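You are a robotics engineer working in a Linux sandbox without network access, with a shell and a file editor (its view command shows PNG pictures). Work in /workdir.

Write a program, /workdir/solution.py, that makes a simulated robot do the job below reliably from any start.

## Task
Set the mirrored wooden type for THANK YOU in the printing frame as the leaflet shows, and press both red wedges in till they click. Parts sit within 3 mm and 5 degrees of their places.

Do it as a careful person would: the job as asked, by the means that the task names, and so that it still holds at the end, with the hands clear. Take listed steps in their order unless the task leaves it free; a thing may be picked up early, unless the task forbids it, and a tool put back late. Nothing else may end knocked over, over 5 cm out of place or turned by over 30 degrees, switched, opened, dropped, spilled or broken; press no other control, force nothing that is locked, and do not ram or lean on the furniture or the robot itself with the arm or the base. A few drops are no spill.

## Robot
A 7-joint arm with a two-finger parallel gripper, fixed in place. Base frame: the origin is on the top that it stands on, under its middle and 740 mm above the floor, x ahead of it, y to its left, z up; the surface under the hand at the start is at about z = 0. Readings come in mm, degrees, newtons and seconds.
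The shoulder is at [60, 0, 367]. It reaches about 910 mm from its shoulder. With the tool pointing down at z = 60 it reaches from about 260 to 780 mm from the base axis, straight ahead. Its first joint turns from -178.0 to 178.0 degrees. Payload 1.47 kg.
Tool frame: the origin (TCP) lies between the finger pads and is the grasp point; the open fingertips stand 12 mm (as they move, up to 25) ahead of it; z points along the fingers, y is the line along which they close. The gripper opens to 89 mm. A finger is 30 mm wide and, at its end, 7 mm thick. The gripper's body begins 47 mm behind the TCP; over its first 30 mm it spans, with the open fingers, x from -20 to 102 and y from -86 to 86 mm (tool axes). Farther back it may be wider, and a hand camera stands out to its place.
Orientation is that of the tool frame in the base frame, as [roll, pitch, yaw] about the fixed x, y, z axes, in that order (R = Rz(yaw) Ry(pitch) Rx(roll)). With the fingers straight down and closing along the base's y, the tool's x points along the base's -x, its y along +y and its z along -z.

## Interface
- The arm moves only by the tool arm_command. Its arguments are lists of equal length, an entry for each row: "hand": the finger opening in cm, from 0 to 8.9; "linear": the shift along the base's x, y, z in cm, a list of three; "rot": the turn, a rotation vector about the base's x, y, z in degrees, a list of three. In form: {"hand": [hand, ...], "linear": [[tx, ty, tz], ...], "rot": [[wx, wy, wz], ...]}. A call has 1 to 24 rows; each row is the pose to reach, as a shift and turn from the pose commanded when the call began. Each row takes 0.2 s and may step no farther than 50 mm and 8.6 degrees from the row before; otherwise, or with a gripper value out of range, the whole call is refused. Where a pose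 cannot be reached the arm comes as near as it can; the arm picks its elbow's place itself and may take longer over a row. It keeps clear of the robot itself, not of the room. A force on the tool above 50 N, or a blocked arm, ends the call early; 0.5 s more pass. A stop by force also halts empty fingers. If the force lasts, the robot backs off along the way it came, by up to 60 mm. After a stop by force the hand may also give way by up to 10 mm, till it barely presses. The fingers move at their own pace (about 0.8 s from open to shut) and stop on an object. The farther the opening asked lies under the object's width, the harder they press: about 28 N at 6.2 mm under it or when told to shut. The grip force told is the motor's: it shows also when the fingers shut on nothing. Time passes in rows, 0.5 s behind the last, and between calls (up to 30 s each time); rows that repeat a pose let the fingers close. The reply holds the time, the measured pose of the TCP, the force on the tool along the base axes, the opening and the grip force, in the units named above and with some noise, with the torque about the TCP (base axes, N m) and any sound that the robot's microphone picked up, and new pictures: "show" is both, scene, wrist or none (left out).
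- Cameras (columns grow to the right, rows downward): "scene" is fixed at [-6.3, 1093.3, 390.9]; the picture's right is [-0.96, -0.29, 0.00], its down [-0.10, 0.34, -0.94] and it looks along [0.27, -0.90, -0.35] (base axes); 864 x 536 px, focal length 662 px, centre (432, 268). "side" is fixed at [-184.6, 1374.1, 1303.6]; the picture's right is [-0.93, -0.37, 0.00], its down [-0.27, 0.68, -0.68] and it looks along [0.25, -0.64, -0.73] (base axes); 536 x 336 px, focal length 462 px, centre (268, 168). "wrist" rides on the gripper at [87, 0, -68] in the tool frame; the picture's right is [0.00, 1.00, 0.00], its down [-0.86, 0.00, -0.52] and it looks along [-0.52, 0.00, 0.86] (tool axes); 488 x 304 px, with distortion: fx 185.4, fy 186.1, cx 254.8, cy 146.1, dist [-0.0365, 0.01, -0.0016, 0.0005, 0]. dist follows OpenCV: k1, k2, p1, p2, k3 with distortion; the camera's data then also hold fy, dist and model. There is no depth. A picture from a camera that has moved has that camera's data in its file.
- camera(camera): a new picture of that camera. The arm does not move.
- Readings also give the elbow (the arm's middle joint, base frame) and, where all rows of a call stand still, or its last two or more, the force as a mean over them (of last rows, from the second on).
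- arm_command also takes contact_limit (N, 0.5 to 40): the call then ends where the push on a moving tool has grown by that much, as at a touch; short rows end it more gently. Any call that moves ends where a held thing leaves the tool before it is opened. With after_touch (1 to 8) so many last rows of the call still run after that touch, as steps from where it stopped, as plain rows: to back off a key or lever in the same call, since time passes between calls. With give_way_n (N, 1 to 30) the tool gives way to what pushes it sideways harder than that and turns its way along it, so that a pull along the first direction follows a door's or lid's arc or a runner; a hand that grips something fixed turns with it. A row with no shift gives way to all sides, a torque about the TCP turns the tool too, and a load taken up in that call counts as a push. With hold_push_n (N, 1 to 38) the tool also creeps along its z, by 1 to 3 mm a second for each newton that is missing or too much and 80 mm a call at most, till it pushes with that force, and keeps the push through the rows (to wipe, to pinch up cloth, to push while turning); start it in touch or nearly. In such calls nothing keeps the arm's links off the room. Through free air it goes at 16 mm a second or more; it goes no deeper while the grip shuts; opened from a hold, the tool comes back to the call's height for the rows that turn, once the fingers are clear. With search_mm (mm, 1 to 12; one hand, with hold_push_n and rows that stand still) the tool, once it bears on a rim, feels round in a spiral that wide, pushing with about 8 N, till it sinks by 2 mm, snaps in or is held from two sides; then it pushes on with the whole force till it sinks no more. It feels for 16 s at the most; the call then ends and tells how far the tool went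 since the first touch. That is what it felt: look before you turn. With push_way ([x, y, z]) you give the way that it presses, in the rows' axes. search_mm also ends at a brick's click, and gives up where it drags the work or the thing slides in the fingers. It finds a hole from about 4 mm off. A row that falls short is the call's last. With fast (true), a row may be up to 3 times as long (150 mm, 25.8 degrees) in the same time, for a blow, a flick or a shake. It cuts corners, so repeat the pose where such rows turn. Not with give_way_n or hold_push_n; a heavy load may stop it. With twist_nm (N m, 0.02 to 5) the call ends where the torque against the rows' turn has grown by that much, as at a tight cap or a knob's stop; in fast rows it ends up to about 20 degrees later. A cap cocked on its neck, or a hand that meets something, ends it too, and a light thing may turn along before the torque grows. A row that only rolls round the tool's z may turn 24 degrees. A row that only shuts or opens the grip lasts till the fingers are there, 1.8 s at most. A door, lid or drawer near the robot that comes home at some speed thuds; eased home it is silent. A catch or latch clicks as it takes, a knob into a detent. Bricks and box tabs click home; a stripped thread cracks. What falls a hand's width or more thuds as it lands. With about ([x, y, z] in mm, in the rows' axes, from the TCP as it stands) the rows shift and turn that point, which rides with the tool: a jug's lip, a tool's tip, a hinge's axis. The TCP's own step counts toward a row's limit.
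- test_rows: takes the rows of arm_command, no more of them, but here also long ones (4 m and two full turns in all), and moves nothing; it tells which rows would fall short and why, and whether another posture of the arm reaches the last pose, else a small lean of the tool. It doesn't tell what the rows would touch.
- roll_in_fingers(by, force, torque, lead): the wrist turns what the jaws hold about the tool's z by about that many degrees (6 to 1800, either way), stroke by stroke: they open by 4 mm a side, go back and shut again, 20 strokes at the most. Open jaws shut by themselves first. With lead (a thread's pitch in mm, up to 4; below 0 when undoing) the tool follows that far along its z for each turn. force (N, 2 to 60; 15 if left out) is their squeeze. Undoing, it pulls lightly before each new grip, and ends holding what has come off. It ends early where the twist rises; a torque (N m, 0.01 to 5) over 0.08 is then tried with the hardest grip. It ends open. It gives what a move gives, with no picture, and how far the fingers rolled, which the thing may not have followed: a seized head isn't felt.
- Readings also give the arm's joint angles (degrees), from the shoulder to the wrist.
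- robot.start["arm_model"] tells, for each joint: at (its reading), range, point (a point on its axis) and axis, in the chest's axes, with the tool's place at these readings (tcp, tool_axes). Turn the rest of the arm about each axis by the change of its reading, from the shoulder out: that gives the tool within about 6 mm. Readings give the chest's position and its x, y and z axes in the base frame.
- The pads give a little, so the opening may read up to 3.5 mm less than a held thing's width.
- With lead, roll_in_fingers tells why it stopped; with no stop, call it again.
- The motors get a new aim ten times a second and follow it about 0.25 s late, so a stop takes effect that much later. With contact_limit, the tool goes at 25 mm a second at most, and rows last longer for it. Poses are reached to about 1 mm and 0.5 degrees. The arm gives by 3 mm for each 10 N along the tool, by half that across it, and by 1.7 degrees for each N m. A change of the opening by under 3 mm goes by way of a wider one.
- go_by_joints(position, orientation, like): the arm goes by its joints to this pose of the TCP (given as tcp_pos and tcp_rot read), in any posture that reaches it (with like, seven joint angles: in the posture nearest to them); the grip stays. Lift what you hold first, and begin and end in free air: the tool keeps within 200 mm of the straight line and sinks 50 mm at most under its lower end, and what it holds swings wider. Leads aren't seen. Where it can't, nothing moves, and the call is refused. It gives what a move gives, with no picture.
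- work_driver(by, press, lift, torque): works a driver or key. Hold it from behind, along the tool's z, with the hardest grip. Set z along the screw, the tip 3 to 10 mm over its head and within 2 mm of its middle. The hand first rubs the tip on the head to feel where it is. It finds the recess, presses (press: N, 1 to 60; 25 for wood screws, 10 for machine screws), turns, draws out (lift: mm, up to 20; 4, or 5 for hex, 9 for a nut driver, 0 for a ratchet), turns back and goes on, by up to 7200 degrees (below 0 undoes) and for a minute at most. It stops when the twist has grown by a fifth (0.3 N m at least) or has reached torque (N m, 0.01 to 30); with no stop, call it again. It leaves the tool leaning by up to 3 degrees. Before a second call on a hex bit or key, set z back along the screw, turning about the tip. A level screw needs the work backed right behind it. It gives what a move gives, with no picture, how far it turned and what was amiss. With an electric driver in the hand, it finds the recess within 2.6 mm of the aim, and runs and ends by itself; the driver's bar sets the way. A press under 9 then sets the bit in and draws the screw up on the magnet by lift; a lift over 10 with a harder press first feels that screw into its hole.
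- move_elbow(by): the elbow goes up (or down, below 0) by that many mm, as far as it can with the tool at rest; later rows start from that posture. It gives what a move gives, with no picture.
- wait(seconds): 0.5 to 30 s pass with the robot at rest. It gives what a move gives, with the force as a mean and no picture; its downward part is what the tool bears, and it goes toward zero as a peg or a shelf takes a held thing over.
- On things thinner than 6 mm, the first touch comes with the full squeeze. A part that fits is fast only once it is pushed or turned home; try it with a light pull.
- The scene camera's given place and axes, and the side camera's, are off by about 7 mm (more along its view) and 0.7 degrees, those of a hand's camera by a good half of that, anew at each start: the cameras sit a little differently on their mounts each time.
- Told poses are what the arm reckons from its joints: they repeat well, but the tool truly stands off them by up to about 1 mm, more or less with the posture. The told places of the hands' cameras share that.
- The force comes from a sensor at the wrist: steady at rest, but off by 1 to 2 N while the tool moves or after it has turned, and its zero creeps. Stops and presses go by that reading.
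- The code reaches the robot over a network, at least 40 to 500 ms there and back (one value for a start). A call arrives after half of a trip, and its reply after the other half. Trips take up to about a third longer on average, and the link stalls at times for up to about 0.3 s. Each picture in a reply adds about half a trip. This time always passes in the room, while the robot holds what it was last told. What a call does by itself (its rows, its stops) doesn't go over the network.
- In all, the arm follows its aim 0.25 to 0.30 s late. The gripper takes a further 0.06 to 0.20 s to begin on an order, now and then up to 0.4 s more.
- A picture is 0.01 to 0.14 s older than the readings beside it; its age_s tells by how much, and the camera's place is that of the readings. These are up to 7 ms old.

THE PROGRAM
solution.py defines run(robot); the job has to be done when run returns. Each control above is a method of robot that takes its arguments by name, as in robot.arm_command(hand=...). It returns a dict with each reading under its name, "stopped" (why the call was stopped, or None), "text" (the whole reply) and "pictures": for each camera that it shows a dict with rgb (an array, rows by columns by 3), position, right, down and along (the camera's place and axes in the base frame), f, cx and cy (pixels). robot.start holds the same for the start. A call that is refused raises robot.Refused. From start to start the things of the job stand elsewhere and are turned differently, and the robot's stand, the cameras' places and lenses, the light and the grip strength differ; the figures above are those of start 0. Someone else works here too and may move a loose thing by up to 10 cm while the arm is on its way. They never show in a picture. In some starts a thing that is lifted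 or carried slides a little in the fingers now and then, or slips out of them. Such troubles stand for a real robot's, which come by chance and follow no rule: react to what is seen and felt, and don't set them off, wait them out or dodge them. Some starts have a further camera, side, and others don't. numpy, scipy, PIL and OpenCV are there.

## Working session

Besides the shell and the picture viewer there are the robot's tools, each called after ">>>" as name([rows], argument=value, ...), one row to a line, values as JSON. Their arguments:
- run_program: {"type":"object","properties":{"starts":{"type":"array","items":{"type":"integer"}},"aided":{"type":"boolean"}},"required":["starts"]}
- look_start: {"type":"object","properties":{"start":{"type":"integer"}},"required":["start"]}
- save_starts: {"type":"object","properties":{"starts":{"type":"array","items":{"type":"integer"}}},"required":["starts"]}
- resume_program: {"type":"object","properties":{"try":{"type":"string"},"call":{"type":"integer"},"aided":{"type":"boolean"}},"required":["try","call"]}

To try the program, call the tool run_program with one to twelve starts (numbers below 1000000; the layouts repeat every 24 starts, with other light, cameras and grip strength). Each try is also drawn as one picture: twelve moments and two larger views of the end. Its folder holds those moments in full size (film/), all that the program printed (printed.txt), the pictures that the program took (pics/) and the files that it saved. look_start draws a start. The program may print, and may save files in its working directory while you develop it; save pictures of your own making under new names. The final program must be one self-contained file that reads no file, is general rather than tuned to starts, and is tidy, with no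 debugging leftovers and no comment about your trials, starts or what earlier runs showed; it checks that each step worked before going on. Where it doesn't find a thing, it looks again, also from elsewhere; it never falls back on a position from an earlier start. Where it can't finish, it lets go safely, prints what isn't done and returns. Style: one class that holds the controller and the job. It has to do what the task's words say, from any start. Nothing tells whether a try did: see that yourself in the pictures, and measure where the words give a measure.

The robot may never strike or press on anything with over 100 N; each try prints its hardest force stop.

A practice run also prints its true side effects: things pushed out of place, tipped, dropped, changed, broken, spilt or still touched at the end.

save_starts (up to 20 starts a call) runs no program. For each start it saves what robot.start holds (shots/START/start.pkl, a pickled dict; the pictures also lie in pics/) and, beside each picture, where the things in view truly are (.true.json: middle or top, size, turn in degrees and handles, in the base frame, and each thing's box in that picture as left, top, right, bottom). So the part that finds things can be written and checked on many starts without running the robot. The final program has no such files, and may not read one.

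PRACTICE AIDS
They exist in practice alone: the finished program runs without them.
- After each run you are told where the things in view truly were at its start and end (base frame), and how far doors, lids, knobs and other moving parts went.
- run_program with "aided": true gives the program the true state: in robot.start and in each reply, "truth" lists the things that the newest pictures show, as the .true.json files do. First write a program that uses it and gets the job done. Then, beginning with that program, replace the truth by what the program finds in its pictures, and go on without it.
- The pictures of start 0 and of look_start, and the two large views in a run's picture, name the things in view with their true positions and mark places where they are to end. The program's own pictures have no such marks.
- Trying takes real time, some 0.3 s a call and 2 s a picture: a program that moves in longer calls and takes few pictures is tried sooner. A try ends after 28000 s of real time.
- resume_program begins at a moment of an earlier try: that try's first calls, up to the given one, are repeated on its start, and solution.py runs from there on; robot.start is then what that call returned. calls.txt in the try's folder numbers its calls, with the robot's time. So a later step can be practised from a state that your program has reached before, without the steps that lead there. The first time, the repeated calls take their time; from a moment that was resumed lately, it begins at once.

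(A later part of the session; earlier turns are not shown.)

View /workdir/v/a.png

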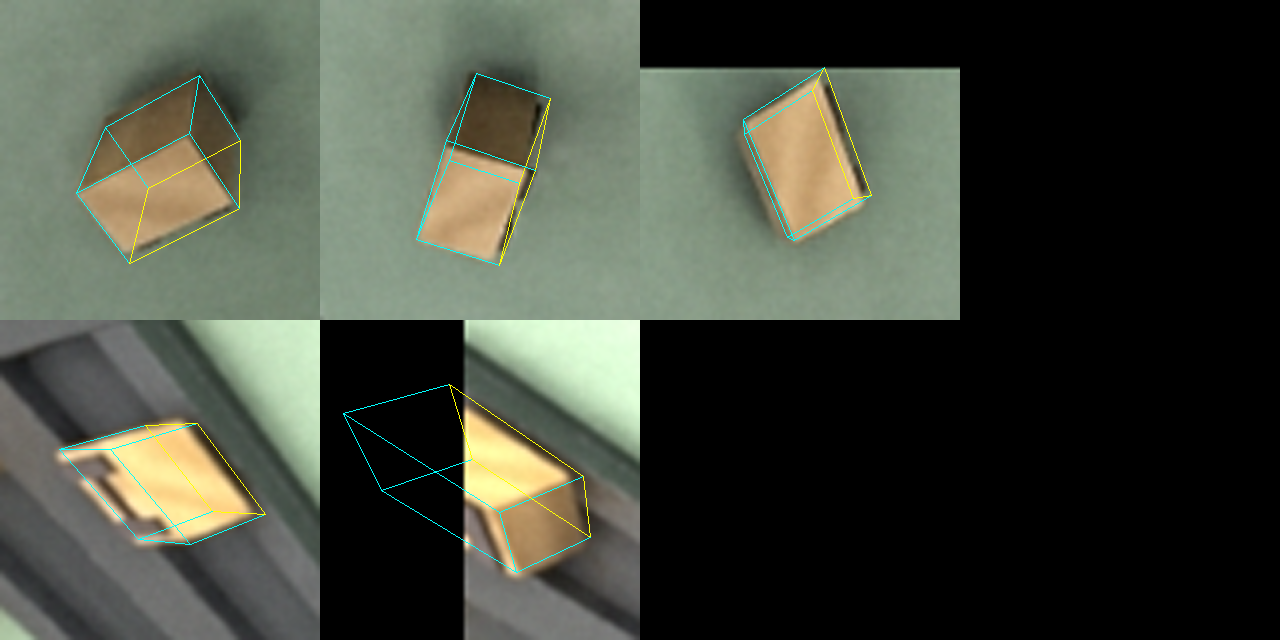

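>>> run_program(starts=[1,2,7,14,20,18])

```text
start 1: the program ran to its end; ended at 1267 s after 662 calls; force stops 0; side effects: none; picture: runs/012_start1/film.png
truly, at the start (base frame, mm): letter t block middle [610.0, 304.0, 12.0], turned -18.0 degrees; letter h block middle [597.0, 210.0, 12.0], turned 36.0 degrees; letter a block middle [147.0, 528.0, 12.0], turned -160.0 degrees; letter n block middle [449.0, 369.0, 12.0], turned 134.0 degrees; letter k block middle [273.0, 319.0, 12.0], turned 27.0 degrees; letter y block middle [719.0, 398.0, 12.0], turned -47.0 degrees; letter o block middle [141.0, 340.0, 12.0], turned 127.0 degrees; letter u block middle [316.0, 81.0, 12.0], turned 152.0 degrees; diamond block middle [703.0, 314.0, 12.0], turned -9.0 degrees; locking wedge middle [555.0, 418.0, 11.0], turned -10.0 degrees; locking wedge middle [357.0, 361.0, 11.0], turned -18.0 degrees; printing frame middle [420.0, 245.0, 9.0], turned 0.0 degrees; letter l block middle [735.0, 250.0, 12.0], turned 6.0 degrees; printing leaflet middle [500.0, 580.0, 133.0], turned -1.0 degrees
truly, at the end (base frame, mm): letter t block middle [496.0, 279.0, 20.0], turned 0.0 degrees; letter h block middle [464.0, 278.0, 20.0], turned 0.0 degrees; letter a block middle [431.0, 278.0, 20.0], turned 0.0 degrees; letter n block middle [396.0, 279.0, 20.0], turned -180.0 degrees; letter k block middle [363.0, 279.0, 20.0], turned 0.0 degrees; letter y block middle [494.0, 212.0, 20.0], turned 0.0 degrees; letter o block middle [459.0, 212.0, 20.0], turned 0.0 degrees; letter u block middle [426.0, 211.0, 20.0], turned 0.0 degrees; diamond block middle [476.0, 265.0, 43.0], turned 0.0 degrees; locking wedge middle [555.0, 418.0, 11.0], turned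 -10.0 degrees; locking wedge middle [357.0, 361.0, 11.0], turned -18.0 degrees; letter l block middle [735.0, 250.0, 12.0], turned 6.0 degrees; printing leaflet middle [500.0, 580.0, 133.0], turned -1.0 degrees; printing frame middle [420.0, 245.0, 9.0], turned 0.0 degrees
, -100), (85, 286), (748, 278), (548, 457), (516, 334), (463, 344)]
[1159] examined D [483.9 242.8  12. ] views 233 4 -> [479.7 264.9  41.4] up [  4.2  -0.6 -99.9] yaw 15.99 q 0.06 13
[1167]   stock w(356,361,0.89) 4 leads [(568, 278), (463, 344), (516, 334), (548, 457), (748, 278), (85, 286), (180, -100)]
[1171]   stock w(356,361,0.89) 4 leads [(180, -100), (85, 286), (748, 278), (548, 457), (516, 334), (463, 344), (568, 278)]
[1175]   stock  4 leads [(171, -104), (568, 278), (463, 344), (516, 334), (548, 457), (748, 278), (85, 286)]
[1179]   stock  4 leads [(478, 345), (532, 324), (85, 286), (748, 278), (548, 457), (568, 278), (171, -104)]
[1179] examined D [433.  242.3  12. ] views 237 4 -> [474.8 265.3  42.6] up [ 2.8  6.2 99.8] yaw 178.68 q 0.23 14
[1179] search D [478.2 345.5  12. ] 6 0 9
[1188]   stock w(356,361,1.00) 4 leads [(171, -104), (568, 278), (548, 457), (748, 278), (85, 286), (532, 324)]
[1188] search D [532.7 324.6  12. ] 5 0 9
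[1190]   stock  4 leads [(85, 286), (748, 278), (548, 457), (568, 278), (171, -104)]
[1190] search D [568.3 278.1  12. ] 4 0 9
[1192]   stock  4 leads [(171, -104), (548, 457), (748, 278), (85, 286)]
[1192] search D [548.9 457.9  12. ] 3 0 9
[1194]   stock w(554,418,1.00) 4 leads [(85, 286), (748, 278), (171, -104)]
[1194] search D [748.5 278.3  12. ] 2 0 9
[1197]   stock  4 leads [(171, -104), (85, 286)]
[1197] search D [ 85.8 286.8  12. ] 1 0 9
[1204]   stock E(105,248,0.95) 4 leads [(171, -104)]
[1204] search D [ 171.1 -105.    12. ] 0 0 9
[1204] search D [ 98.9 244.8   0. ] 0 0 8
[1206]   stock  4 leads []
[1206] search D [418.9 245.    0. ] 0 0 7
[1212]   stock  4 leads []
[1216]   stock  4 leads []
[1219]   stock  4 leads []
[1223]   stock w(355,361,0.89) 4 leads []
[1227]   stock w(356,361,0.90) 4 leads []
[1227] examined D [466.7 250.7  12. ] views 249 4 -> [475.2 262.5  42.8] up [ 3.8  6.2 99.7] yaw -178.15 q 0.16 15
[1227] search D [159.9 432.9   0. ] 0 0 6
[1237]   stock  4 leads []
[1237] search D [160.2  56.7   0. ] 0 0 5
[1244]   stock  4 leads []
[1244] search D [320.2 -59.4   0. ] 0 0 4
[1250]   stock  4 leads []
[1250] search D [518.  -59.3   0. ] 0 0 3
[1252]   stock  4 leads []
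[1252] search D [677.9  57.1   0. ] 0 0 2
[1255]   stock  4 leads []
[1255] search D [738.9 245.2   0. ] 0 0 1
[1260]   stock  4 leads []
[1260] search D [677.7 433.3   0. ] 0 0 0
[1264]   stock  4 leads []
D: the piece was not found.
Not done: D could not be set. Still to set: D, wedge, wedge.
[1267] cpu 260.93 views 256

start 2: the program ran to its end; ended at 363 s after 249 calls; force stops 0; side effects: none; picture: runs/012_start2/film.png
truly, at the start (base frame, mm): letter t block middle [136.0, 787.0, 12.0], turned -108.0 degrees; letter h block middle [422.0, 129.0, 12.0], turned 65.0 degrees; letter a block middle [273.0, 616.0, 12.0], turned 118.0 degrees; letter n block middle [311.0, 440.0, 12.0], turned -86.0 degrees; letter k block middle [-14.0, 526.0, 12.0], turned -102.0 degrees; letter y block middle [221.0, 106.0, 12.0], turned 28.0 degrees; letter o block middle [165.0, 575.0, 12.0], turned -176.0 degrees; letter u block middle [-15.0, 681.0, 12.0], turned -29.0 degrees; diamond block middle [288.0, 299.0, 12.0], turned -21.0 degrees; locking wedge middle [251.0, 548.0, 11.0], turned -161.0 degrees; locking wedge middle [51.0, 523.0, 11.0], turned 60.0 degrees; printing frame middle [145.0, 380.0, 9.0], turned -90.0 degrees; letter e block middle [148.0, 695.0, 12.0], turned -94.0 degrees
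truly, at the end (base frame, mm): letter t block middle [179.0, 304.0, 20.0], turned -90.0 degrees; letter h block middle [179.0, 336.0, 20.0], turned 90.0 degrees; letter a block middle [179.0, 369.0, 20.0], turned -90.0 degrees; letter n block middle [178.0, 404.0, 20.0], turned -90.0 degrees; letter k block middle [178.0, 437.0, 20.0], turned -90.0 degrees; letter y block middle [112.0, 306.0, 20.0], turned -90.0 degrees; letter o block middle [112.0, 341.0, 20.0], turned -90.0 degrees; letter u block middle [112.0, 374.0, 20.0], turned -90.0 degrees; diamond block middle [112.0, 421.0, 20.0], turned 90.0 degrees; locking wedge middle [112.0, 462.0, 19.0], turned -90.0 degrees; locking wedge middle [179.0, 462.0, 19.0], turned 90.0 degrees; printing frame middle [145.0, 380.0, 9.0], turned -90.0 degrees; letter e block middle [148.0, 695.0, 12.0], turned -94.0 degrees; printing leaflet middle [494.0, 477.0, 133.0], turned -87.0 degrees; letter l block middle [150.0, 65.0, 12.0], turned -84.0 degrees
94 (0, 0, 0)
[327]   frame [ 0.5  0.2 -0.4] -0.03 0.95
[327]   seat room 1.93 aside 0
[331]   depth 6.13 [-0.5  0.3 -0.2]
[334]   !! t: 333.6; tcp_pos: [178.5, 473.5, 44.1]; tcp_rot: [180.0, 0.7, 89.9]; force: [-1.2, -4.2, 9.8]; torque: [-0.07, 0.06, -0.01]; gripper_width: 38.8; finger_force: 17.9; joint angles: [71.4, 35.0, 4.1, 122.2, -6.2, 23.6, -9.5]; elbow: [124.0, 200.9, 576.8]; joints allow a turn about the tool's z of: [230.0, -200.0]; chest position: [0.2, 0.2, 367.1]; chest axes: [[1.0, 0.0, 0.0001], [0.0, 1.0, 0.0001], [-0.0001, -0.0001, 1.0]]; heard: snap
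[334]   home [-0.6  0.3 -0. ] [-1.2 -4.2  9.8] snap
[337]   frame [-0.  -0.1 -0.7] 0.05 0.98
[337]   sits wedge 1.0
[340]   stock  3 leads [(59, 547), (-196, 519), (-199, 280)]
[340] pick wedge [251.2 547.   10.5] 18.80 tilt 0.00 0.89 open 55.00 twist 51.16 z [   0.    0. -100.] stage False
[350]   grip [ 0.5  0.1 -0.3] [ 0.  -0.1 -0.4] 0.92 (0, 0, 0)
[350]   frame [-0.2  0.2 -0.5] -0.03 0.98
[350]   seat room 2.43 aside 0
[354]   depth 5.62 [0.1 0.1 0.2]
[356]   !! t: 356.3; tcp_pos: [111.6, 472.3, 44.3]; tcp_rot: [-179.9, 0.0, 90.4]; force: [-0.5, -3.9, 7.3]; torque: [-0.06, 0.04, -0.03]; gripper_width: 38.8; finger_force: 17.9; joint angles: [76.9, 33.5, 5.9, 125.7, -8.9, 21.2, -0.2]; elbow: [100.9, 200.9, 583.0]; joints allow a turn about the tool's z of: [220.0, -210.0]; chest position: [0.2, 0.2, 367.1]; chest axes: [[1.0, 0.0, 0.0], [0.0, 1.0, 0.0001], [0.0, -0.0001, 1.0]]; heard: snap
[356]   home [ 0.2 -0.  -0.2] [-0.5 -3.9  7.3] snap
[359]   frame [ 0.1  0.2 -0.9] 0.05 0.99
[359]   sits wedge 1.0
[361]   frame [-0.5 -0.3 -0.3] -0.06 0.86
[361]   sits T [ 0.6 -0.4] 1.20 0.88
[361]   frame [-0.  -0.  -0.3] -0.00 0.86
[361]   sits H [0.4 0.6] 0.33 0.94
[361]   frame [-0.   0.  -0.3] -0.00 0.87
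[361]   sits A [0.4 0.1] 1.05 0.96
[361]   frame [ 0.  -0.  -0.3] 0.00 0.87
[361]   sits N [ 0.2 -0.4] 1.00 0.95
[361]   frame [-0.  -0.  -0.3] -0.00 0.86
[361]   sits K [-0.1 -0.3] 0.19 0.94
[361]   frame [-0.   0.  -0.3] -0.00 0.87
[361]   sits Y [ 1.2 -0.6] 0.40 0.86
[361]   frame [-0.  -0.  -0.3] -0.00 0.87
[361]   sits O [ 1.2 -0.3] 1.33 0.94
[361]   frame [ 0.   0.  -0.3] 0.00 0.87
[361]   sits U [ 0.9 -0.2] 0.04 0.93
[361]   frame [-0.  -0.  -0.3] -0.00 0.86
[361]   sits D [1.2 0.1] 0.07 0.94
[361]   frame [ 0.   0.  -0.3] -0.00 0.87
[361]   sits wedge 1.0
[361]   frame [ 0.   0.  -0.3] 0.00 0.87
[361]   sits wedge 1.0
THANK YOU is set and both wedges have clicked.
[363] cpu 34.84 views 50

start 7: the program ran to its end; ended at 658 s after 383 calls; force stops 0; side effects: none; picture: runs/012_start7/film.png
truly, at the start (base frame, mm): letter t block middle [258.0, 511.0, 12.0], turned -87.0 degrees; letter h block middle [178.0, 82.0, 12.0], turned -141.0 degrees; letter a block middle [63.0, 466.0, 12.0], turned 35.0 degrees; letter n block middle [342.0, 132.0, 12.0], turned -89.0 degrees; letter k block middle [523.0, 617.0, 12.0], turned 167.0 degrees; letter y block middle [265.0, 44.0, 12.0], turned 25.0 degrees; letter o block middle [299.0, 438.0, 12.0], turned 157.0 degrees; letter u block middle [129.0, 297.0, 12.0], turned 178.0 degrees; diamond block middle [458.0, 33.0, 12.0], turned 22.0 degrees; locking wedge middle [407.0, 310.0, 11.0], turned 118.0 degrees; locking wedge middle [333.0, 546.0, 11.0], turned -22.0 degrees; letter e block middle [248.0, 595.0, 12.0], turned -94.0 degrees; printing frame middle [245.0, 280.0, 9.0], turned -90.0 degrees
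truly, at the end (base frame, mm): letter t block middle [278.0, 204.0, 20.0], turned -90.0 degrees; letter h block middle [279.0, 236.0, 20.0], turned 90.0 degrees; letter a block middle [279.0, 269.0, 20.0], turned -90.0 degrees; letter n block middle [279.0, 304.0, 20.0], turned -90.0 degrees; letter k block middle [279.0, 337.0, 20.0], turned -90.0 degrees; letter y block middle [212.0, 206.0, 20.0], turned -90.0 degrees; letter o block middle [212.0, 241.0, 20.0], turned 90.0 degrees; letter u block middle [212.0, 274.0, 20.0], turned -90.0 degrees; diamond block middle [212.0, 322.0, 20.0], turned 90.0 degrees; locking wedge middle [279.0, 362.0, 19.0], turned 90.0 degrees; locking wedge middle [212.0, 362.0, 19.0], turned -90.0 degrees; printing frame middle [245.0, 280.0, 9.0], turned -90.0 degrees; printing leaflet middle [578.0, 347.0, 133.0], turned -88.0 degrees; letter e block middle [248.0, 595.0, 12.0], turned -94.0 degrees; letter l block middle [250.0, -35.0, 12.0], turned -84.0 degrees
[619]   seat room 2.94 aside 0
[624]   depth 5.63 [0.1 0.9 0. ]
[626]   !! t: 626.2; tcp_pos: [278.9, 372.4, 44.4]; tcp_rot: [-179.9, 0.6, 90.1]; force: [-3.2, 1.2, 6.8]; torque: [0.03, 0.02, -0.04]; gripper_width: 38.7; finger_force: 17.9; joint angles: [71.8, 29.4, -10.0, 134.3, 15.6, 17.8, -42.0]; elbow: [127.9, 177.0, 597.1]; joints allow a turn about the tool's z of: [250.0, -190.0]; chest position: [-0.0, -0.1, 367.1]; chest axes: [[1.0, 0.0, 0.0001], [0.0, 1.0, 0.0001], [-0.0001, -0.0001, 1.0]]; heard: snap
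[626]   home [-1.6  0.  -0.7] [-3.2  1.2  6.8] snap
[630]   frame [ 0.1  0.1 -2.5] -0.06 0.98
[630]   sits wedge 1.0
[633]   stock w(334,546,0.89) 3 leads [(189, 338), (-90, 284), (-121, 239), (206, 376), (-93, 248)]
[633] pick wedge [334.  545.6  10.5] 157.82 tilt 0.00 0.89 open 55.00 twist -93.55 z [   0.    0. -100.] stage False
[644]   grip [ 1.2  0.7 -3. ] [ 0.   1.2 -0.1] 0.90 (0, 0, 0)
[644]   frame [-0.3  0.3 -1.9] 0.11 0.95
[644]   seat room 4.25 aside 0
[648]   depth 5.83 [-0.3 -0.1 -0.2]
[651]   !! t: 650.6; tcp_pos: [211.6, 371.8, 45.8]; tcp_rot: [180.0, 1.3, 90.1]; force: [-0.2, -2.8, 5.7]; torque: [0.0, 0.06, -0.01]; gripper_width: 38.7; finger_force: 18.4; joint angles: [79.9, 26.1, -9.4, 140.3, 14.1, 15.5, -32.5]; elbow: [99.1, 171.0, 606.9]; joints allow a turn about the tool's z of: [240.0, -200.0]; chest position: [-0.0, -0.1, 367.1]; chest axes: [[1.0, 0.0, 0.0], [0.0, 1.0, 0.0001], [0.0, -0.0001, 1.0]]; heard: snap
[651]   home [ 0.1 -0.1 -1.6] [-0.2 -2.8  5.7] snap
[654]   frame [ 0.3 -0.1 -1.9] -0.06 0.99
[654]   sits wedge 0.98991936
[656]   frame [-0.9 -0.2 -1.7] 0.08 0.87
[656]   sits T [-1.5 -1. ] 0.32 0.87
[656]   frame [ 0.   0.  -1.7] 0.00 0.92
[656]   sits H [-1.   0.3] 0.45 0.95
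[656]   frame [ 0.  -0.  -1.7] -0.00 0.92
[656]   sits A [-0.7 -0.3] 0.07 0.97
[656]   frame [-0.   0.  -1.7] -0.00 0.92
[656]   sits N [-0.4 -0.2] 0.69 0.95
[656]   frame [ 0.  -0.  -1.7] 0.00 0.92
[656]   sits K [-0.2  0.3] 0.06 0.96
[656]   frame [-0.   0.  -1.7] 0.00 0.92
[656]   sits Y [-1.2 -0.3] 0.26 0.84
[656]   frame [-0.  -0.  -1.7] -0.00 0.92
[656]   sits O [-0.5  0.2] 0.43 0.93
[656]   frame [ 0.  -0.  -1.7] -0.00 0.92
[656]   sits U [-0.2  0.1] 0.32 0.92
[656]   frame [-0.   0.  -1.7] 0.00 0.92
[656]   sits D [0.5 0.2] 0.08 0.93
[656]   frame [ 0.  -0.  -1.7] -0.00 0.92
[656]   sits wedge 1.0
[656]   frame [-0.  -0.  -1.7] -0.00 0.92
[656]   sits wedge 1.0
THANK YOU is set and both wedges have clicked.
[658] cpu 62.01 views 79

start 14: the program ran to its end; ended at 893 s after 475 calls; force stops 0; side effects: none; picture: runs/012_start14/film.png
truly, at the start (base frame, mm): letter t block middle [140.0, 565.0, 12.0], turned -14.0 degrees; letter h block middle [70.0, 500.0, 12.0], turned 172.0 degrees; letter a block middle [541.0, 480.0, 12.0], turned 136.0 degrees; letter n block middle [169.0, 126.0, 12.0], turned 134.0 degrees; letter k block middle [631.0, 459.0, 12.0], turned 129.0 degrees; letter y block middle [257.0, 210.0, 12.0], turned 87.0 degrees; letter o block middle [372.0, 505.0, 12.0], turned 172.0 degrees; letter u block middle [406.0, 640.0, 12.0], turned -32.0 degrees; diamond block middle [337.0, 238.0, 12.0], turned 100.0 degrees; locking wedge middle [332.0, 619.0, 11.0], turned 10.0 degrees; locking wedge middle [406.0, 363.0, 11.0], turned -163.0 degrees; printing frame middle [230.0, 378.0, 9.0], turned -135.0 degrees; printing leaflet middle [524.0, 192.0, 133.0], turned -136.0 degrees; letter e block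 middle [455.0, 599.0, 12.0], turned -139.0 degrees
truly, at the end (base frame, mm): letter t block middle [200.0, 301.0, 20.0], turned -135.0 degrees; letter h block middle [222.0, 324.0, 20.0], turned -135.0 degrees; letter a block middle [246.0, 347.0, 20.0], turned -135.0 degrees; letter n block middle [270.0, 371.0, 20.0], turned 45.0 degrees; letter k block middle [294.0, 395.0, 20.0], turned -135.0 degrees; letter y block middle [154.0, 349.0, 20.0], turned -135.0 degrees; letter o block middle [179.0, 374.0, 20.0], turned -135.0 degrees; letter u block middle [202.0, 398.0, 20.0], turned -135.0 degrees; diamond block middle [235.0, 432.0, 20.0], turned 45.0 degrees; locking wedge middle [116.0, 553.0, 8.0], turned 125.0 degrees; locking wedge middle [312.0, 413.0, 19.0], turned -136.0 degrees; printing frame middle [230.0, 378.0, 9.0], turned -135.0 degrees; printing leaflet middle [524.0, 192.0, 133.0], turned -136.0 degrees
-175.7]; elbow: [291.9, 120.1, 510.1]; out of reach, approached as far as the arm can: row 22 (row 22: joint 6, 7 at its end (1 is at the shoulder); short by 15.0 mm and 6.0 degrees); joints allow a turn about the tool's z of: [360.0, 0.0]; chest position: [-0.1, -0.0, 367.3]; chest axes: [[1.0, 0.0, 0.0], [0.0, 1.0, 0.0], [0.0, 0.0, 1.0]]
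wedge: the arm was stopped (out of reach).
[888] straighten [16.0, 63.1, 103.4, 97.2, 118.4, -94.6, -175.7]
[889]   !! t: 888.8; tcp_pos: [220.9, 393.4, 346.3]; tcp_rot: [-180.0, -3.8, 114.1]; force: [-0.4, 0.0, 0.0]; torque: [0.0, -0.06, 0.0]; gripper_width: 65.1; finger_force: 0.1; joint angles: [16.0, 62.9, 103.3, 97.3, 118.5, -94.6, -175.4]; elbow: [290.9, 120.1, 511.0]; out of reach, approached as far as the arm can: row 1 (row 1: joint 6, 7 at its end (1 is at the shoulder); short by 3.0 mm and 7.0 degrees); joints allow a turn about the tool's z of: [360.0, 0.0]; chest position: [-0.1, -0.0, 367.3]; chest axes: [[1.0, 0.0, 0.0], [0.0, 1.0, 0.0], [0.0, 0.0, 1.0]]
wedge: the arm was stopped (out of reach).
[889] straighten [16.0, 62.9, 103.3, 97.3, 118.5, -94.6, -175.4]
[890]   !! t: 890.1; tcp_pos: [219.8, 392.2, 345.5]; tcp_rot: [179.5, -4.0, 114.7]; force: [-0.1, -0.7, 0.1]; torque: [0.09, -0.02, 0.0]; gripper_width: 65.1; finger_force: 0.1; joint angles: [15.6, 62.9, 103.6, 98.3, 118.3, -94.1, -175.5]; elbow: [292.1, 118.1, 512.1]; out of reach, approached as far as the arm can: row 1 (row 1: joint 6, 7 at its end (1 is at the shoulder); short by 3.0 mm and 7.0 degrees); joints allow a turn about the tool's z of: [360.0, 0.0]; chest position: [-0.1, -0.0, 367.3]; chest axes: [[1.0, 0.0, 0.0], [0.0, 1.0, 0.0], [0.0, 0.0, 1.0]]
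wedge: the arm was stopped (out of reach).
[890] straighten [15.6, 62.9, 103.6, 98.3, 118.3, -94.1, -175.5]
[891]   !! t: 891.2; tcp_pos: [219.7, 392.6, 344.9]; tcp_rot: [179.6, -4.0, 115.1]; force: [0.0, -0.1, 0.2]; torque: [0.01, 0.01, 0.0]; gripper_width: 65.1; finger_force: 0.1; joint angles: [15.6, 63.0, 103.6, 98.3, 118.2, -94.1, -175.9]; elbow: [291.9, 117.9, 510.9]; out of reach, approached as far as the arm can: row 1 (row 1: joint 6, 7 at its end (1 is at the shoulder); short by 3.0 mm and 7.0 degrees); joints allow a turn about the tool's z of: [360.0, 0.0]; chest position: [-0.1, -0.0, 367.3]; chest axes: [[1.0, 0.0, 0.0], [0.0, 1.0, 0.0], [0.0, 0.0, 1.0]]
wedge: the arm was stopped (out of reach).
Not done: wedge could not be set. Still to set: wedge.
[893] cpu 88.13 views 103

start 20: the program ran to its end; ended at 726 s after 406 calls; force stops 0; side effects: none; picture: runs/012_start20/film.png
truly, at the start (base frame, mm): letter t block middle [280.0, 326.0, 12.0], turned -157.0 degrees; letter h block middle [807.0, 361.0, 12.0], turned 176.0 degrees; letter a block middle [168.0, 476.0, 12.0], turned 14.0 degrees; letter n block middle [461.0, 379.0, 12.0], turned -164.0 degrees; letter k block middle [340.0, 210.0, 12.0], turned 91.0 degrees; letter y block middle [656.0, 392.0, 12.0], turned 45.0 degrees; letter o block middle [366.0, 306.0, 12.0], turned -1.0 degrees; letter u block middle [123.0, 277.0, 12.0], turned 100.0 degrees; diamond block middle [754.0, 242.0, 12.0], turned -28.0 degrees; locking wedge middle [703.0, 338.0, 11.0], turned 79.0 degrees; locking wedge middle [540.0, 363.0, 11.0], turned -156.0 degrees; printing frame middle [520.0, 245.0, 9.0], turned 0.0 degrees; letter e block middle [205.0, 248.0,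 12.0], turned -4.0 degrees; printing leaflet middle [512.0, 580.0, 133.0], turned -7.0 degrees
truly, at the end (base frame, mm): letter t block middle [596.0, 279.0, 20.0], turned 0.0 degrees; letter h block middle [564.0, 279.0, 20.0], turned 180.0 degrees; letter a block middle [531.0, 279.0, 20.0], turned 0.0 degrees; letter n block middle [496.0, 279.0, 20.0], turned 180.0 degrees; letter k block middle [463.0, 279.0, 20.0], turned 0.0 degrees; letter y block middle [594.0, 212.0, 20.0], turned 0.0 degrees; letter o block middle [559.0, 212.0, 20.0], turned 0.0 degrees; letter u block middle [526.0, 212.0, 20.0], turned 0.0 degrees; diamond block middle [478.0, 212.0, 20.0], turned 0.0 degrees; locking wedge middle [341.0, 149.0, 8.0], turned -151.0 degrees; locking wedge middle [540.0, 363.0, 11.0], turned -156.0 degrees; printing frame middle [520.0, 245.0, 9.0], turned 0.0 degrees; letter e block middle [205.0, 248.0, 12.0], turned -4.0 degrees; printing leaflet middle [512.0, 580.0, 133.0], turned -7.0 degrees
wedge: the arm was stopped (out of reach).
[718]   stock  2 leads [(341, 151), (420, 187), (544, 353), (270, -105), (177, 258), (292, -130), (446, -114)]
[718] straighten [-11.3, 70.0, 81.9, 101.8, 109.3, -94.3, -175.4]
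[720]   !! t: 719.9; tcp_pos: [420.7, 193.9, 199.1]; tcp_rot: [179.7, 15.8, 83.0]; force: [0.1, -0.1, -0.1]; torque: [-0.01, 0.03, -0.01]; gripper_width: 55.2; finger_force: 0.1; joint angles: [-11.3, 70.0, 82.0, 102.1, 109.3, -94.2, -175.6]; elbow: [342.8, -3.0, 461.1]; out of reach, approached as far as the arm can: row 1 (row 1: joint 6, 7 at its end (1 is at the shoulder); short by 14.0 mm and 6.0 degrees); joints allow a turn about the tool's z of: [360.0, 0.0]; chest position: [-0.0, 0.1, 366.9]; chest axes: [[1.0, 0.0, 0.0], [0.0, 1.0, 0.0], [0.0, 0.0, 1.0]]
wedge: the arm was stopped (out of reach).
[720]   stock  2 leads [(341, 151), (420, 188), (446, -114), (292, -130), (177, 258), (270, -105), (544, 353)]
[720] straighten [-11.3, 70.0, 82.0, 102.1, 109.3, -94.2, -175.6]
[722]   !! t: 722.1; tcp_pos: [420.8, 193.8, 200.3]; tcp_rot: [179.7, 15.8, 83.0]; force: [0.0, 0.0, -0.1]; torque: [-0.02, 0.02, 0.0]; gripper_width: 55.2; finger_force: 0.0; joint angles: [-11.3, 69.9, 82.1, 102.0, 109.3, -94.3, -175.6]; elbow: [342.1, -3.0, 460.9]; out of reach, approached as far as the arm can: row 1 (row 1: joint 6, 7 at its end (1 is at the shoulder); short by 14.0 mm and 6.0 degrees); joints allow a turn about the tool's z of: [360.0, 0.0]; chest position: [-0.0, 0.1, 366.9]; chest axes: [[1.0, 0.0, 0.0], [0.0, 1.0, 0.0], [0.0, 0.0, 1.0]]
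wedge: the arm was stopped (out of reach).
[722]   stock  2 leads [(341, 152), (420, 188), (544, 353), (270, -105), (177, 258), (292, -130), (446, -114)]
[722] straighten [-11.3, 69.9, 82.1, 102.0, 109.3, -94.3, -175.6]
[724]   !! t: 724.5; tcp_pos: [420.3, 193.8, 201.1]; tcp_rot: [179.0, 15.6, 83.3]; force: [0.0, 0.1, -0.1]; torque: [-0.03, 0.01, 0.0]; gripper_width: 55.2; finger_force: 0.1; joint angles: [-11.5, 69.4, 82.2, 102.9, 109.0, -94.0, -175.4]; elbow: [341.7, -4.1, 463.1]; out of reach, approached as far as the arm can: row 1 (row 1: joint 6, 7 at its end (1 is at the shoulder); short by 14.0 mm and 6.0 degrees); joints allow a turn about the tool's z of: [360.0, 0.0]; chest position: [-0.0, 0.1, 366.9]; chest axes: [[1.0, 0.0, 0.0], [0.0, 1.0, 0.0], [0.0, 0.0, 1.0]]
wedge: the arm was stopped (out of reach).
Not done: wedge could not be set. Still to set: wedge, wedge.
[726] cpu 70.51 views 89

start 18: the program ran to its end; ended at 365 s after 242 calls; force stops 0; side effects: none; picture: runs/012_start18/film.png
truly, at the start (base frame, mm): letter t block middle [347.0, 665.0, 12.0], turned 26.0 degrees; letter h block middle [437.0, -13.0, 12.0], turned 25.0 degrees; letter a block middle [314.0, 470.0, 12.0], turned 103.0 degrees; letter n block middle [334.0, 45.0, 12.0], turned -63.0 degrees; letter k block middle [222.0, 485.0, 12.0], turned -160.0 degrees; letter y block middle [224.0, 108.0, 12.0], turned 102.0 degrees; letter o block middle [380.0, 594.0, 12.0], turned -53.0 degrees; letter u block middle [386.0, 287.0, 12.0], turned -75.0 degrees; diamond block middle [314.0, -109.0, 12.0], turned 139.0 degrees; locking wedge middle [442.0, 385.0, 11.0], turned 81.0 degrees; locking wedge middle [392.0, 181.0, 11.0], turned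 -51.0 degrees; letter e block middle [248.0, 595.0, 12.0], turned -94.0 degrees; printing frame middle [245.0, 280.0, 9.0], turned -90.0 degrees
truly, at the end (base frame, mm): letter t block middle [279.0, 204.0, 20.0], turned -90.0 degrees; letter h block middle [279.0, 236.0, 20.0], turned 90.0 degrees; letter a block middle [279.0, 269.0, 20.0], turned -90.0 degrees; letter n block middle [279.0, 304.0, 20.0], turned 90.0 degrees; letter k block middle [279.0, 337.0, 20.0], turned -90.0 degrees; letter y block middle [212.0, 206.0, 20.0], turned -90.0 degrees; letter o block middle [212.0, 241.0, 20.0], turned -90.0 degrees; letter u block middle [212.0, 274.0, 20.0], turned -90.0 degrees; diamond block middle [212.0, 321.0, 20.0], turned -90.0 degrees; locking wedge middle [212.0, 362.0, 19.0], turned 90.0 degrees; locking wedge middle [279.0, 362.0, 19.0], turned -90.0 degrees; printing frame middle [245.0, 280.0, 9.0], turned -90.0 degrees; letter e block middle [248.0, 595.0, 12.0], turned -94.0 degrees; printing leaflet middle [600.0, 245.0, 133.0], turned -88.0 degrees; letter l block middle [250.0, -35.0, 12.0], turned -84.0 degrees
1.67 aside 0
[334]   depth 5.81 [-1.1  2.8  0.9]
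[336]   !! t: 336.2; tcp_pos: [278.3, 372.3, 43.9]; tcp_rot: [-179.9, 0.5, 90.0]; force: [-2.3, 1.5, 9.3]; torque: [0.02, 0.09, -0.03]; gripper_width: 38.7; finger_force: 25.1; joint angles: [68.6, 29.1, -7.3, 134.7, 11.4, 17.2, -38.8]; elbow: [135.0, 173.0, 598.0]; joints allow a turn about the tool's z of: [250.0, -190.0]; chest position: [0.0, -0.0, 366.8]; chest axes: [[1.0, 0.0, 0.0001], [0.0, 1.0, 0.0001], [-0.0001, -0.0001, 1.0]]; heard: snap
[336]   home [-2.4 -0.7  0.1] [-2.3  1.5  9.3] snap
[340]   frame [-0.   0.1 -1.6] -0.02 1.00
[340]   sits wedge 1.0
[342]   stock w(442,386,1.00) 3 leads [(334, 45), (416, 414), (378, 215), (319, 78), (407, 48), (274, -22), (-109, 334)]
[342] pick wedge [441.8 386.2  10.5] 80.91 tilt 0.00 1.00 open 55.00 twist -34.97 z [   0.    0. -100.] stage False
[351]   grip [ 0.6  0.1 -0.4] [ 0.  -0.2  0.1] 0.89 (0, 0, 0)
[351]   frame [ 0.2  0.1 -1.4] -0.04 0.96
[351]   seat room 2.30 aside 0
[355]   depth 5.87 [0.1 0.1 0. ]
[358]   !! t: 357.5; tcp_pos: [211.5, 372.9, 44.3]; tcp_rot: [179.9, -0.2, 89.8]; force: [-3.2, -1.1, 9.7]; torque: [-0.24, -0.03, -0.03]; gripper_width: 38.7; finger_force: 25.0; joint angles: [74.7, 26.0, -5.0, 141.4, 9.9, 12.7, -29.3]; elbow: [111.0, 167.9, 607.0]; joints allow a turn about the tool's z of: [250.0, -200.0]; chest position: [0.0, -0.0, 366.8]; chest axes: [[1.0, 0.0, 0.0001], [0.0, 1.0, 0.0001], [-0.0001, -0.0001, 1.0]]; heard: snap
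[358]   home [-1.1 -0.5 -0.1] [-3.2 -1.1  9.7] snap
[360]   frame [-0.   0.2 -1.2] 0.02 1.00
[360]   sits wedge 1.0
[362]   frame [-0.6 -0.1 -1.3] 0.03 0.87
[362]   sits T [-0.1 -0.5] 0.43 0.89
[362]   frame [ 0.   0.  -1.3] 0.01 0.90
[362]   sits H [-0.2  0.3] 0.47 0.95
[362]   frame [-0.   0.  -1.3] 0.00 0.89
[362]   sits A [-0.3 -0. ] 0.14 0.96
[362]   frame [ 0.  -0.  -1.3] -0.00 0.89
[362]   sits N [-0.2 -0.4] 0.54 0.96
[362]   frame [ 0.   0.  -1.3] 0.00 0.89
[362]   sits K [-0.3  0.2] 0.18 0.95
[362]   frame [-0.  -0.  -1.3] 0.00 0.89
[362]   sits Y [ 0.1 -0.7] 0.62 0.84
[362]   frame [ 0.  -0.  -1.3] -0.00 0.89
[362]   sits O [ 0.3 -0. ] 1.13 0.94
[362]   frame [-0.   0.  -1.3] 0.00 0.89
[362]   sits U [ 0.2 -0.1] 0.20 0.94
[362]   frame [ 0.  -0.  -1.3] -0.00 0.89
[362]   sits D [0.7 0.2] 0.16 0.93
[362]   frame [-0.   0.  -1.3] 0.00 0.89
[362]   sits wedge 1.0
[362]   frame [-0.   0.  -1.3] 0.00 0.89
[362]   sits wedge 1.0
THANK YOU is set and both wedges have clicked.
[365] cpu 41.20 views 50
```

```bash
cd /workdir && cat > lg.sh <<'E'
#!/bin/bash
# lg.sh run start : compact log
grep -v -E '\] +(frame|stock|seat room|depth|sits|home|mount)|heard: snap' runs/$(printf %03d $1)_start$2/printed.txt | sed -E 's/; torque:.*joint angles/ J/; s/; elbow: \[[^]]*\]//; s/; joints allow.*chest axes: \[\[[^;]*\]\]//; s/ +/ /g' | cut -c1-${3:-260}
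E
chmod +x lg.sh; ./lg.sh 12 14 | head -120
```

```text
[0] survey [236. 376.] -135.00 0.77171403 [428. 224.] -134.00 0.7058727
[26] calibrated [230.1 377.8] -135.08 0.83 [ 0. -5.1 -3.8] [-0. -0.2 -0.1]
[26] sheet [457.4 260.8] -135.97 0.82
[47] pick T [139.5 565.1 11.5] -14.31 tilt 0.00 0.95 open 56.00 twist -83.40 z [ 0. 0. -100.] stage False
[60] grip [ 0.5 0.7 -0.9] [-0. 0.8 -0.1] 0.93 (0, 0, 0)
[76] pick H [ 70.5 499.4 11.5] 172.15 tilt 0.00 0.94 open 56.00 twist 96.48 z [ 0. 0. -100.] stage False
[88] grip [-0.2 0.5 0.4] [ 0. 0.7 -0.3] 0.86 (0, 0, 0)
[105] pick A [540.2 479.5 11.5] 135.78 tilt 0.00 0.94 open 56.00 twist 89.10 z [ 0. 0. -100.] stage False
[117] grip [-0.2 1.1 0.6] [-0. -0.5 -0. ] 0.78 (0, 0, 0)
[139] pick N [168.2 126.3 11.5] 133.23 tilt 0.00 0.94 open 61.00 twist -160.93 z [-30.1 -16.2 -94. ] stage [0. 0. 1.]
[149] put down [ 67. 413.6 -0.4] twist -151.25 z [-17.6 -29.3 -94. ] tilt 0.00
[158] down 0.45 [-0.1 -0.5 0.4]
[167] pick N [ 65. 410.3 11.5] 148.14 tilt 0.00 0.94 open 56.00 twist -58.77 z [ 0. 0. -100.] stage False
[180] grip [-0.6 0.8 0.2] [-0. 0. -0.5] 0.77 (0, 0, 0)
[197] pick K [631.1 459.2 11.5] 129.04 tilt 0.00 0.94 open 48.00 twist -0.24 z [ 6.8 5.5 -99.6] stage [0. 0. 1.]
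[207] put down [519. 422.8 -0.5] twist 0.00 z [ 6.4 5.9 -99.6] tilt 0.00
[215] down 0.71 [-0.3 0.1 0.3]
[218] pick K [520.3 422.7 11.5] 132.51 tilt 0.00 0.93 open 48.00 twist 0.06 z [ 0. 0. -100.] stage [0. 0. 1.]
[228] put down [439.9 440.9 -0. ] twist 0.00 z [ 0. 0. -100.] tilt 0.00
[235] down -0.19 [0. 0. 0.3]
[244] pick K [440.2 439.7 11.5] 139.35 tilt 0.00 0.91 open 56.00 twist 89.60 z [ 0. 0. -100.] stage False
[256] grip [ 0.6 0.8 -0.2] [ 0. -0.8 0.2] 0.67 (4, -8, 20)
[277] pick Y [257. 209.7 11.5] 86.74 tilt 0.00 0.94 open 56.00 twist 139.92 z [ 0. 0. -100.] stage False
[291] grip [ 0.2 0.4 -4.2] [ 0. 2.8 -0.3] 0.93 (0, 0, 0)
[307] pick O [371.8 504.8 11.5] 171.67 tilt 0.00 0.93 open 56.00 twist 66.63 z [ 0. 0. -100.] stage False
[319] !! t: 319.2; tcp_pos: [181.8, 376.6, 81.8]; tcp_rot: [-179.7, -0.1, 44.9]; force: [0.3, -0.2, -0.3] J: [87.7, 18.4, -13.5, 144.0, 14.2, 18.4, 16.5]; stopped in row 10: the held thing left the tool; the commanded pose is now the measured one
O: the piece slipped out of the fingers.
[319] search O [181.8 376.7 61.8] 2 1 8
[321] search O [231.2 428.5 12. ] 1 1 8
[342] examined O [241.5 428.7 12. ] views 36 4 -> [237.2 430.1 25.1] up [ 1.1 -32. 94.7] yaw 33.08 q 0.47 1
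[352] pick O [237.2 430.1 25.1] 33.08 tilt 18.70 0.47 open 52.00 twist -55.56 z [ 0.9 0.6 -100. ] stage [0. 0. 1.]
[361] put down [143.8 491.2 -0.2] twist -45.65 z [-18.5 26.2 -94.7] tilt 0.00
[368] down 0.40 [0.1 0.2 0.5]
[377] pick O [144. 491.5 11.5] 34.52 tilt 0.00 0.94 open 56.00 twist 45.78 z [ 0. 0. -100.] stage False
[388] grip [-0. 0.8 0.2] [ 0. 0.5 -0.2] 0.82 (0, 0, 0)
[405] pick U [406.7 640.4 11.5] -32.12 tilt 0.00 0.96 open 47.00 twist 3.71 z [ 4.6 7.4 -99.6] stage [0. 0. 1.]
[414] put down [389.8 529.5 0. ] twist 0.00 z [ 4.6 7.4 -99.6] tilt 0.00
[422] down 0.17 [0.5 0.1 0.5]
[430] pick U [389.8 529.7 11.5] -31.63 tilt 0.00 0.93 open 56.00 twist -90.05 z [ 0. 0. -100.] stage False
[443] grip [-1.5 0.7 0. ] [-0. 0.7 0.2] 0.76 (0, 0, 0)
[459] pick D [337.4 238.5 11.5] 99.69 tilt 0.00 0.91 open 56.00 twist -59.00 z [ 0. 0. -100.] stage False
[470] grip [-0. 1.2 0. ] [-0. 0.4 -0.2] 0.90 (0, 0, 0)
[488] pick wedge [406.9 363.1 10.5] 17.26 tilt 0.00 0.99 open 55.00 twist 28.50 z [ 0. 0. -100.] stage False
[499] grip [-0.7 0.3 0.1] [0. 0. 0.5] 0.84 (0, 0, 0)
[514] pick wedge [332.2 618.7 10.5] 10.36 tilt 0.00 1.00 open 55.00 twist 55.19 z [ 0. 0. -100.] stage False
wedge: the fingers did not close on the piece.
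[524] search wedge [342.4 620.6 60.4] 4 0 8
[526] search wedge [336.8 717.5 12. ] 3 0 8
[552] examined wedge [338.9 715.4 12. ] views 61 4 -> [339.9 716.1 11.6] up [-26.9 -10. -95.8] yaw -33.26 q 0.62 2
[552] test [334.6 704.6 36.5] 146.86 would fall short: row 2, 3, 4, 5, 6, 7, 8, 9, 10, 11, 12, 13 (row 2: the arm is stretched; short by 2.0 mm and 3.0 degrees; another posture of the arm reaches the last pose)
[552] test [335.6 698.4 36. ] 145.89 would fall short: row 2, 3, 4, 5, 6, 7, 8, 9, 10, 11, 12, 13, 14 (row 2: the arm is stretched; short by 2.0 mm and 3.0 degrees; another posture of the arm reaches the last pose)
[552] test [331.8 706.3 36.5] 162.11 would fall short: row 3, 4, 5, 6, 7, 8, 9, 10, 11, 12, 13 (row 3: the arm is stretched; short by 5.0 mm and 14.0 degrees; another posture of the arm reaches the last pose)
[552] test [337.7 703.6 36.5] 131.61 would fall short: row 3, 4, 5, 6, 7, 8, 9, 10, 11, 12, 13, 14 (row 3: the arm is stretched; short by 4.0 mm and 10.0 degrees; another posture of the arm reaches the last pose)
[563] test [334.6 704.6 36.5] 146.86 would fall short: row 10, 11, 12 (row 10: the arm is stretched; short by 3.0 mm and 5.0 degrees; another posture of the arm reaches the last pose)
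[563] test [335.6 698.4 36. ] 145.89 would fall short: row 10, 11, 12 (row 10: the arm is stretched; short by 4.0 mm and 5.0 degrees; another posture of the arm reaches the last pose)
[563] test [331.8 706.3 36.5] 162.11 would fall short: row 10, 11, 12, 13 (row 10: the arm is stretched; short by 3.0 mm and 10.0 degrees; another posture of the arm reaches the last pose)
[563] test [337.7 703.6 36.5] 131.61 would fall short: row 11 (row 11: the arm is stretched; short by 3.0 mm and 3.0 degrees; another posture of the arm reaches the last pose)
[563] pick wedge [339.9 716.1 11.6] -33.26 tilt 163.32 0.62 open 26.00 twist -37.05 z [ 6. 78.3 -61.9] stage [-0. -1. -0.]
[576] put down [163.2 542.8 21.9] twist 0.00 z [ -8.2 -43.1 -89.9] tilt 98.00
[586] down 1.21 [ 0. 0.2 -0.6]
[589] search wedge [159.3 521.9 12. ] 3 0 8
[611] examined wedge [160.4 526.4 12. ] views 68 4 -> [162.1 533.4 18.2] up [ -1.5 -100. 2.7] yaw -21.36 q 0.67 3
[622] pick wedge [162.1 533.4 18.2] -21.36 tilt 88.45 0.67 open 32.00 twist 10.75 z [-20. -45.8 -86.6] stage [0. 0. 1.]
[632] put down [ 77.4 538.1 2.9] twist 0.00 z [ 2.5 77.1 -63.7] tilt 8.00
[641] down 2.29 [ 0.1 -0.2 0.7]
[645] straighten [141.2, 42.9, -46.9, 131.8, 164.9, 33.8, -135.3]
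[656] -> [65.0, -12.2, 0.8, 122.7, 0.1, 69.3, -135.3]
[656] search wedge [110.6 534.2 12. ] 4 0 8
[674] examined wedge [ 78.2 539.4 12. ] views 75 4 -> [ 77.2 538.7 12.9] up [-78.6 0.7 -61.8] yaw 178.85 q 0.69 4
[683] pick wedge [ 77.2 538.7 12.9] 178.85 tilt 128.21 0.69 open 55.00 twist 90.19 z [ -0. -0.7 -100. ] stage [-1. -0. -0.]
[693] put down [145.5 503.6 10.6] twist 0.00 z [ -8.4 -49.6 -86.4] tilt 98.00
[702] down 4.72 [ 0.2 -0.4 0.3]
[706] search wedge [148.2 514.8 12. ] 4 0 8
[727] examined wedge [147.5 511.9 12. ] views 82 4 -> [146.3 509.2 8.5] up [ 94.7 -0.1 -32.1] yaw -100.47 q 0.70 5
[737] pick wedge [146.3 509.2 8.5] -100.47 tilt 108.75 0.70 open 55.00 twist 0.95 z [ -0.1 0. -100. ] stage [1. 0. 0.]
[746] put down [ 83.4 442.7 7.4] twist 0.00 z [ 1.7 32.1 -94.7] tilt 90.00
[753] down 1.45 [0.4 0.1 0.7]
[757] search wedge [ 85.2 457.6 12. ] 4 0 8
[777] examined wedge [ 84.6 460.4 12. ] views 89 4 -> [ 84.5 457.7 8.1] up [ 96.2 0.1 -27.2] yaw -94.22 q 0.70 6
[786] pick wedge [ 84.5 457.7 8.1] -94.22 tilt 105.78 0.70 open 55.00 twist 1.10 z [ 0.1 -0. -100. ] stage [1. 0. 0.]
[796] put down [117.9 524.1 7.8] twist 0.00 z [ 3. 27. -96.2] tilt 90.00
[803] down 1.02 [ 0.3 -0.1 0. ]
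[806] search wedge [119.7 538.6 12. ] 5 0 8
[828] examined wedge [119.4 541.1 12. ] views 96 4 -> [118.7 538.4 8.6] up [-94.7 -0.2 -32. ] yaw 82.59 q 0.70 7
[837] pick wedge [118.7 538.4 8.6] 82.59 tilt 108.68 0.70 open 55.00 twist 1.04 z [ 0.2 -0. -100. ] stage [-1. -0. -0.]
wedge: the piece slipped out of the fingers.
[847] search wedge [116.5 554.6 12. ] 5 0 8
[869] examined wedge [116.3 555.7 12. ] views 103 4 -> [116.1 553.1 8.1] up [100. -0.5 2.7] yaw -59.94 q 0.66 8
[882] !! t: 882.2; tcp_pos: [94.1, 553.7, 86.3]; tcp_rot: [179.7, -43.5, 2.0]; force: [0.1, -0.3, 0.0] J: [99.8, 90.0, 24.7, 27.6, 112.3, -85.1, -58.8]; out of reach, approached as far as the arm can: row 14 (row 14: the arm is stretched; short by 3.0 mm and 7
wedge: the arm was stopped (out of reach).
[882] straighten [99.8, 90.0, 24.7, 27.6, 112.3, -85.1, -58.8]
[888] !! t: 887.7; tcp_pos: [221.2, 393.7, 346.6]; tcp_rot: [-179.9, -4.0, 114.3]; force: [0.4, 0.1, 0.4] J: [16.0, 63.1, 103.4, 97.2, 118.4, -94.6, -175.7]; out of reach, approached as far as the arm can: row 22 (row 22: joint 6, 7 at its end (1 is at the sho
wedge: the arm was stopped (out of reach).
[888] straighten [16.0, 63.1, 103.4, 97.2, 118.4, -94.6, -175.7]
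[889] !! t: 888.8; tcp_pos: [220.9, 393.4, 346.3]; tcp_rot: [-180.0, -3.8, 114.1]; force: [-0.4, 0.0, 0.0] J: [16.0, 62.9, 103.3, 97.3, 118.5, -94.6, -175.4]; out of reach, approached as far as the arm can: row 1 (row 1: joint 6, 7 at its end (1 is at the shou
wedge: the arm was stopped (out of reach).
[889] straighten [16.0, 62.9, 103.3, 97.3, 118.5, -94.6, -175.4]
[890] !! t: 890.1; tcp_pos: [219.8, 392.2, 345.5]; tcp_rot: [179.5, -4.0, 114.7]; force: [-0.1, -0.7, 0.1] J: [15.6, 62.9, 103.6, 98.3, 118.3, -94.1, -175.5]; out of reach, approached as far as the arm can: row 1 (row 1: joint 6, 7 at its end (1 is at the shou
wedge: the arm was stopped (out of reach).
[890] straighten [15.6, 62.9, 103.6, 98.3, 118.3, -94.1, -175.5]
[891] !! t: 891.2; tcp_pos: [219.7, 392.6, 344.9]; tcp_rot: [179.6, -4.0, 115.1]; force: [0.0, -0.1, 0.2] J: [15.6, 63.0, 103.6, 98.3, 118.2, -94.1, -175.9]; out of reach, approached as far as the arm can: row 1 (row 1: joint 6, 7 at its end (1 is at the shoul
wedge: the arm was stopped (out of reach).
Not done: wedge could not be set. Still to set: wedge.
[893] cpu 88.13 views 103
```

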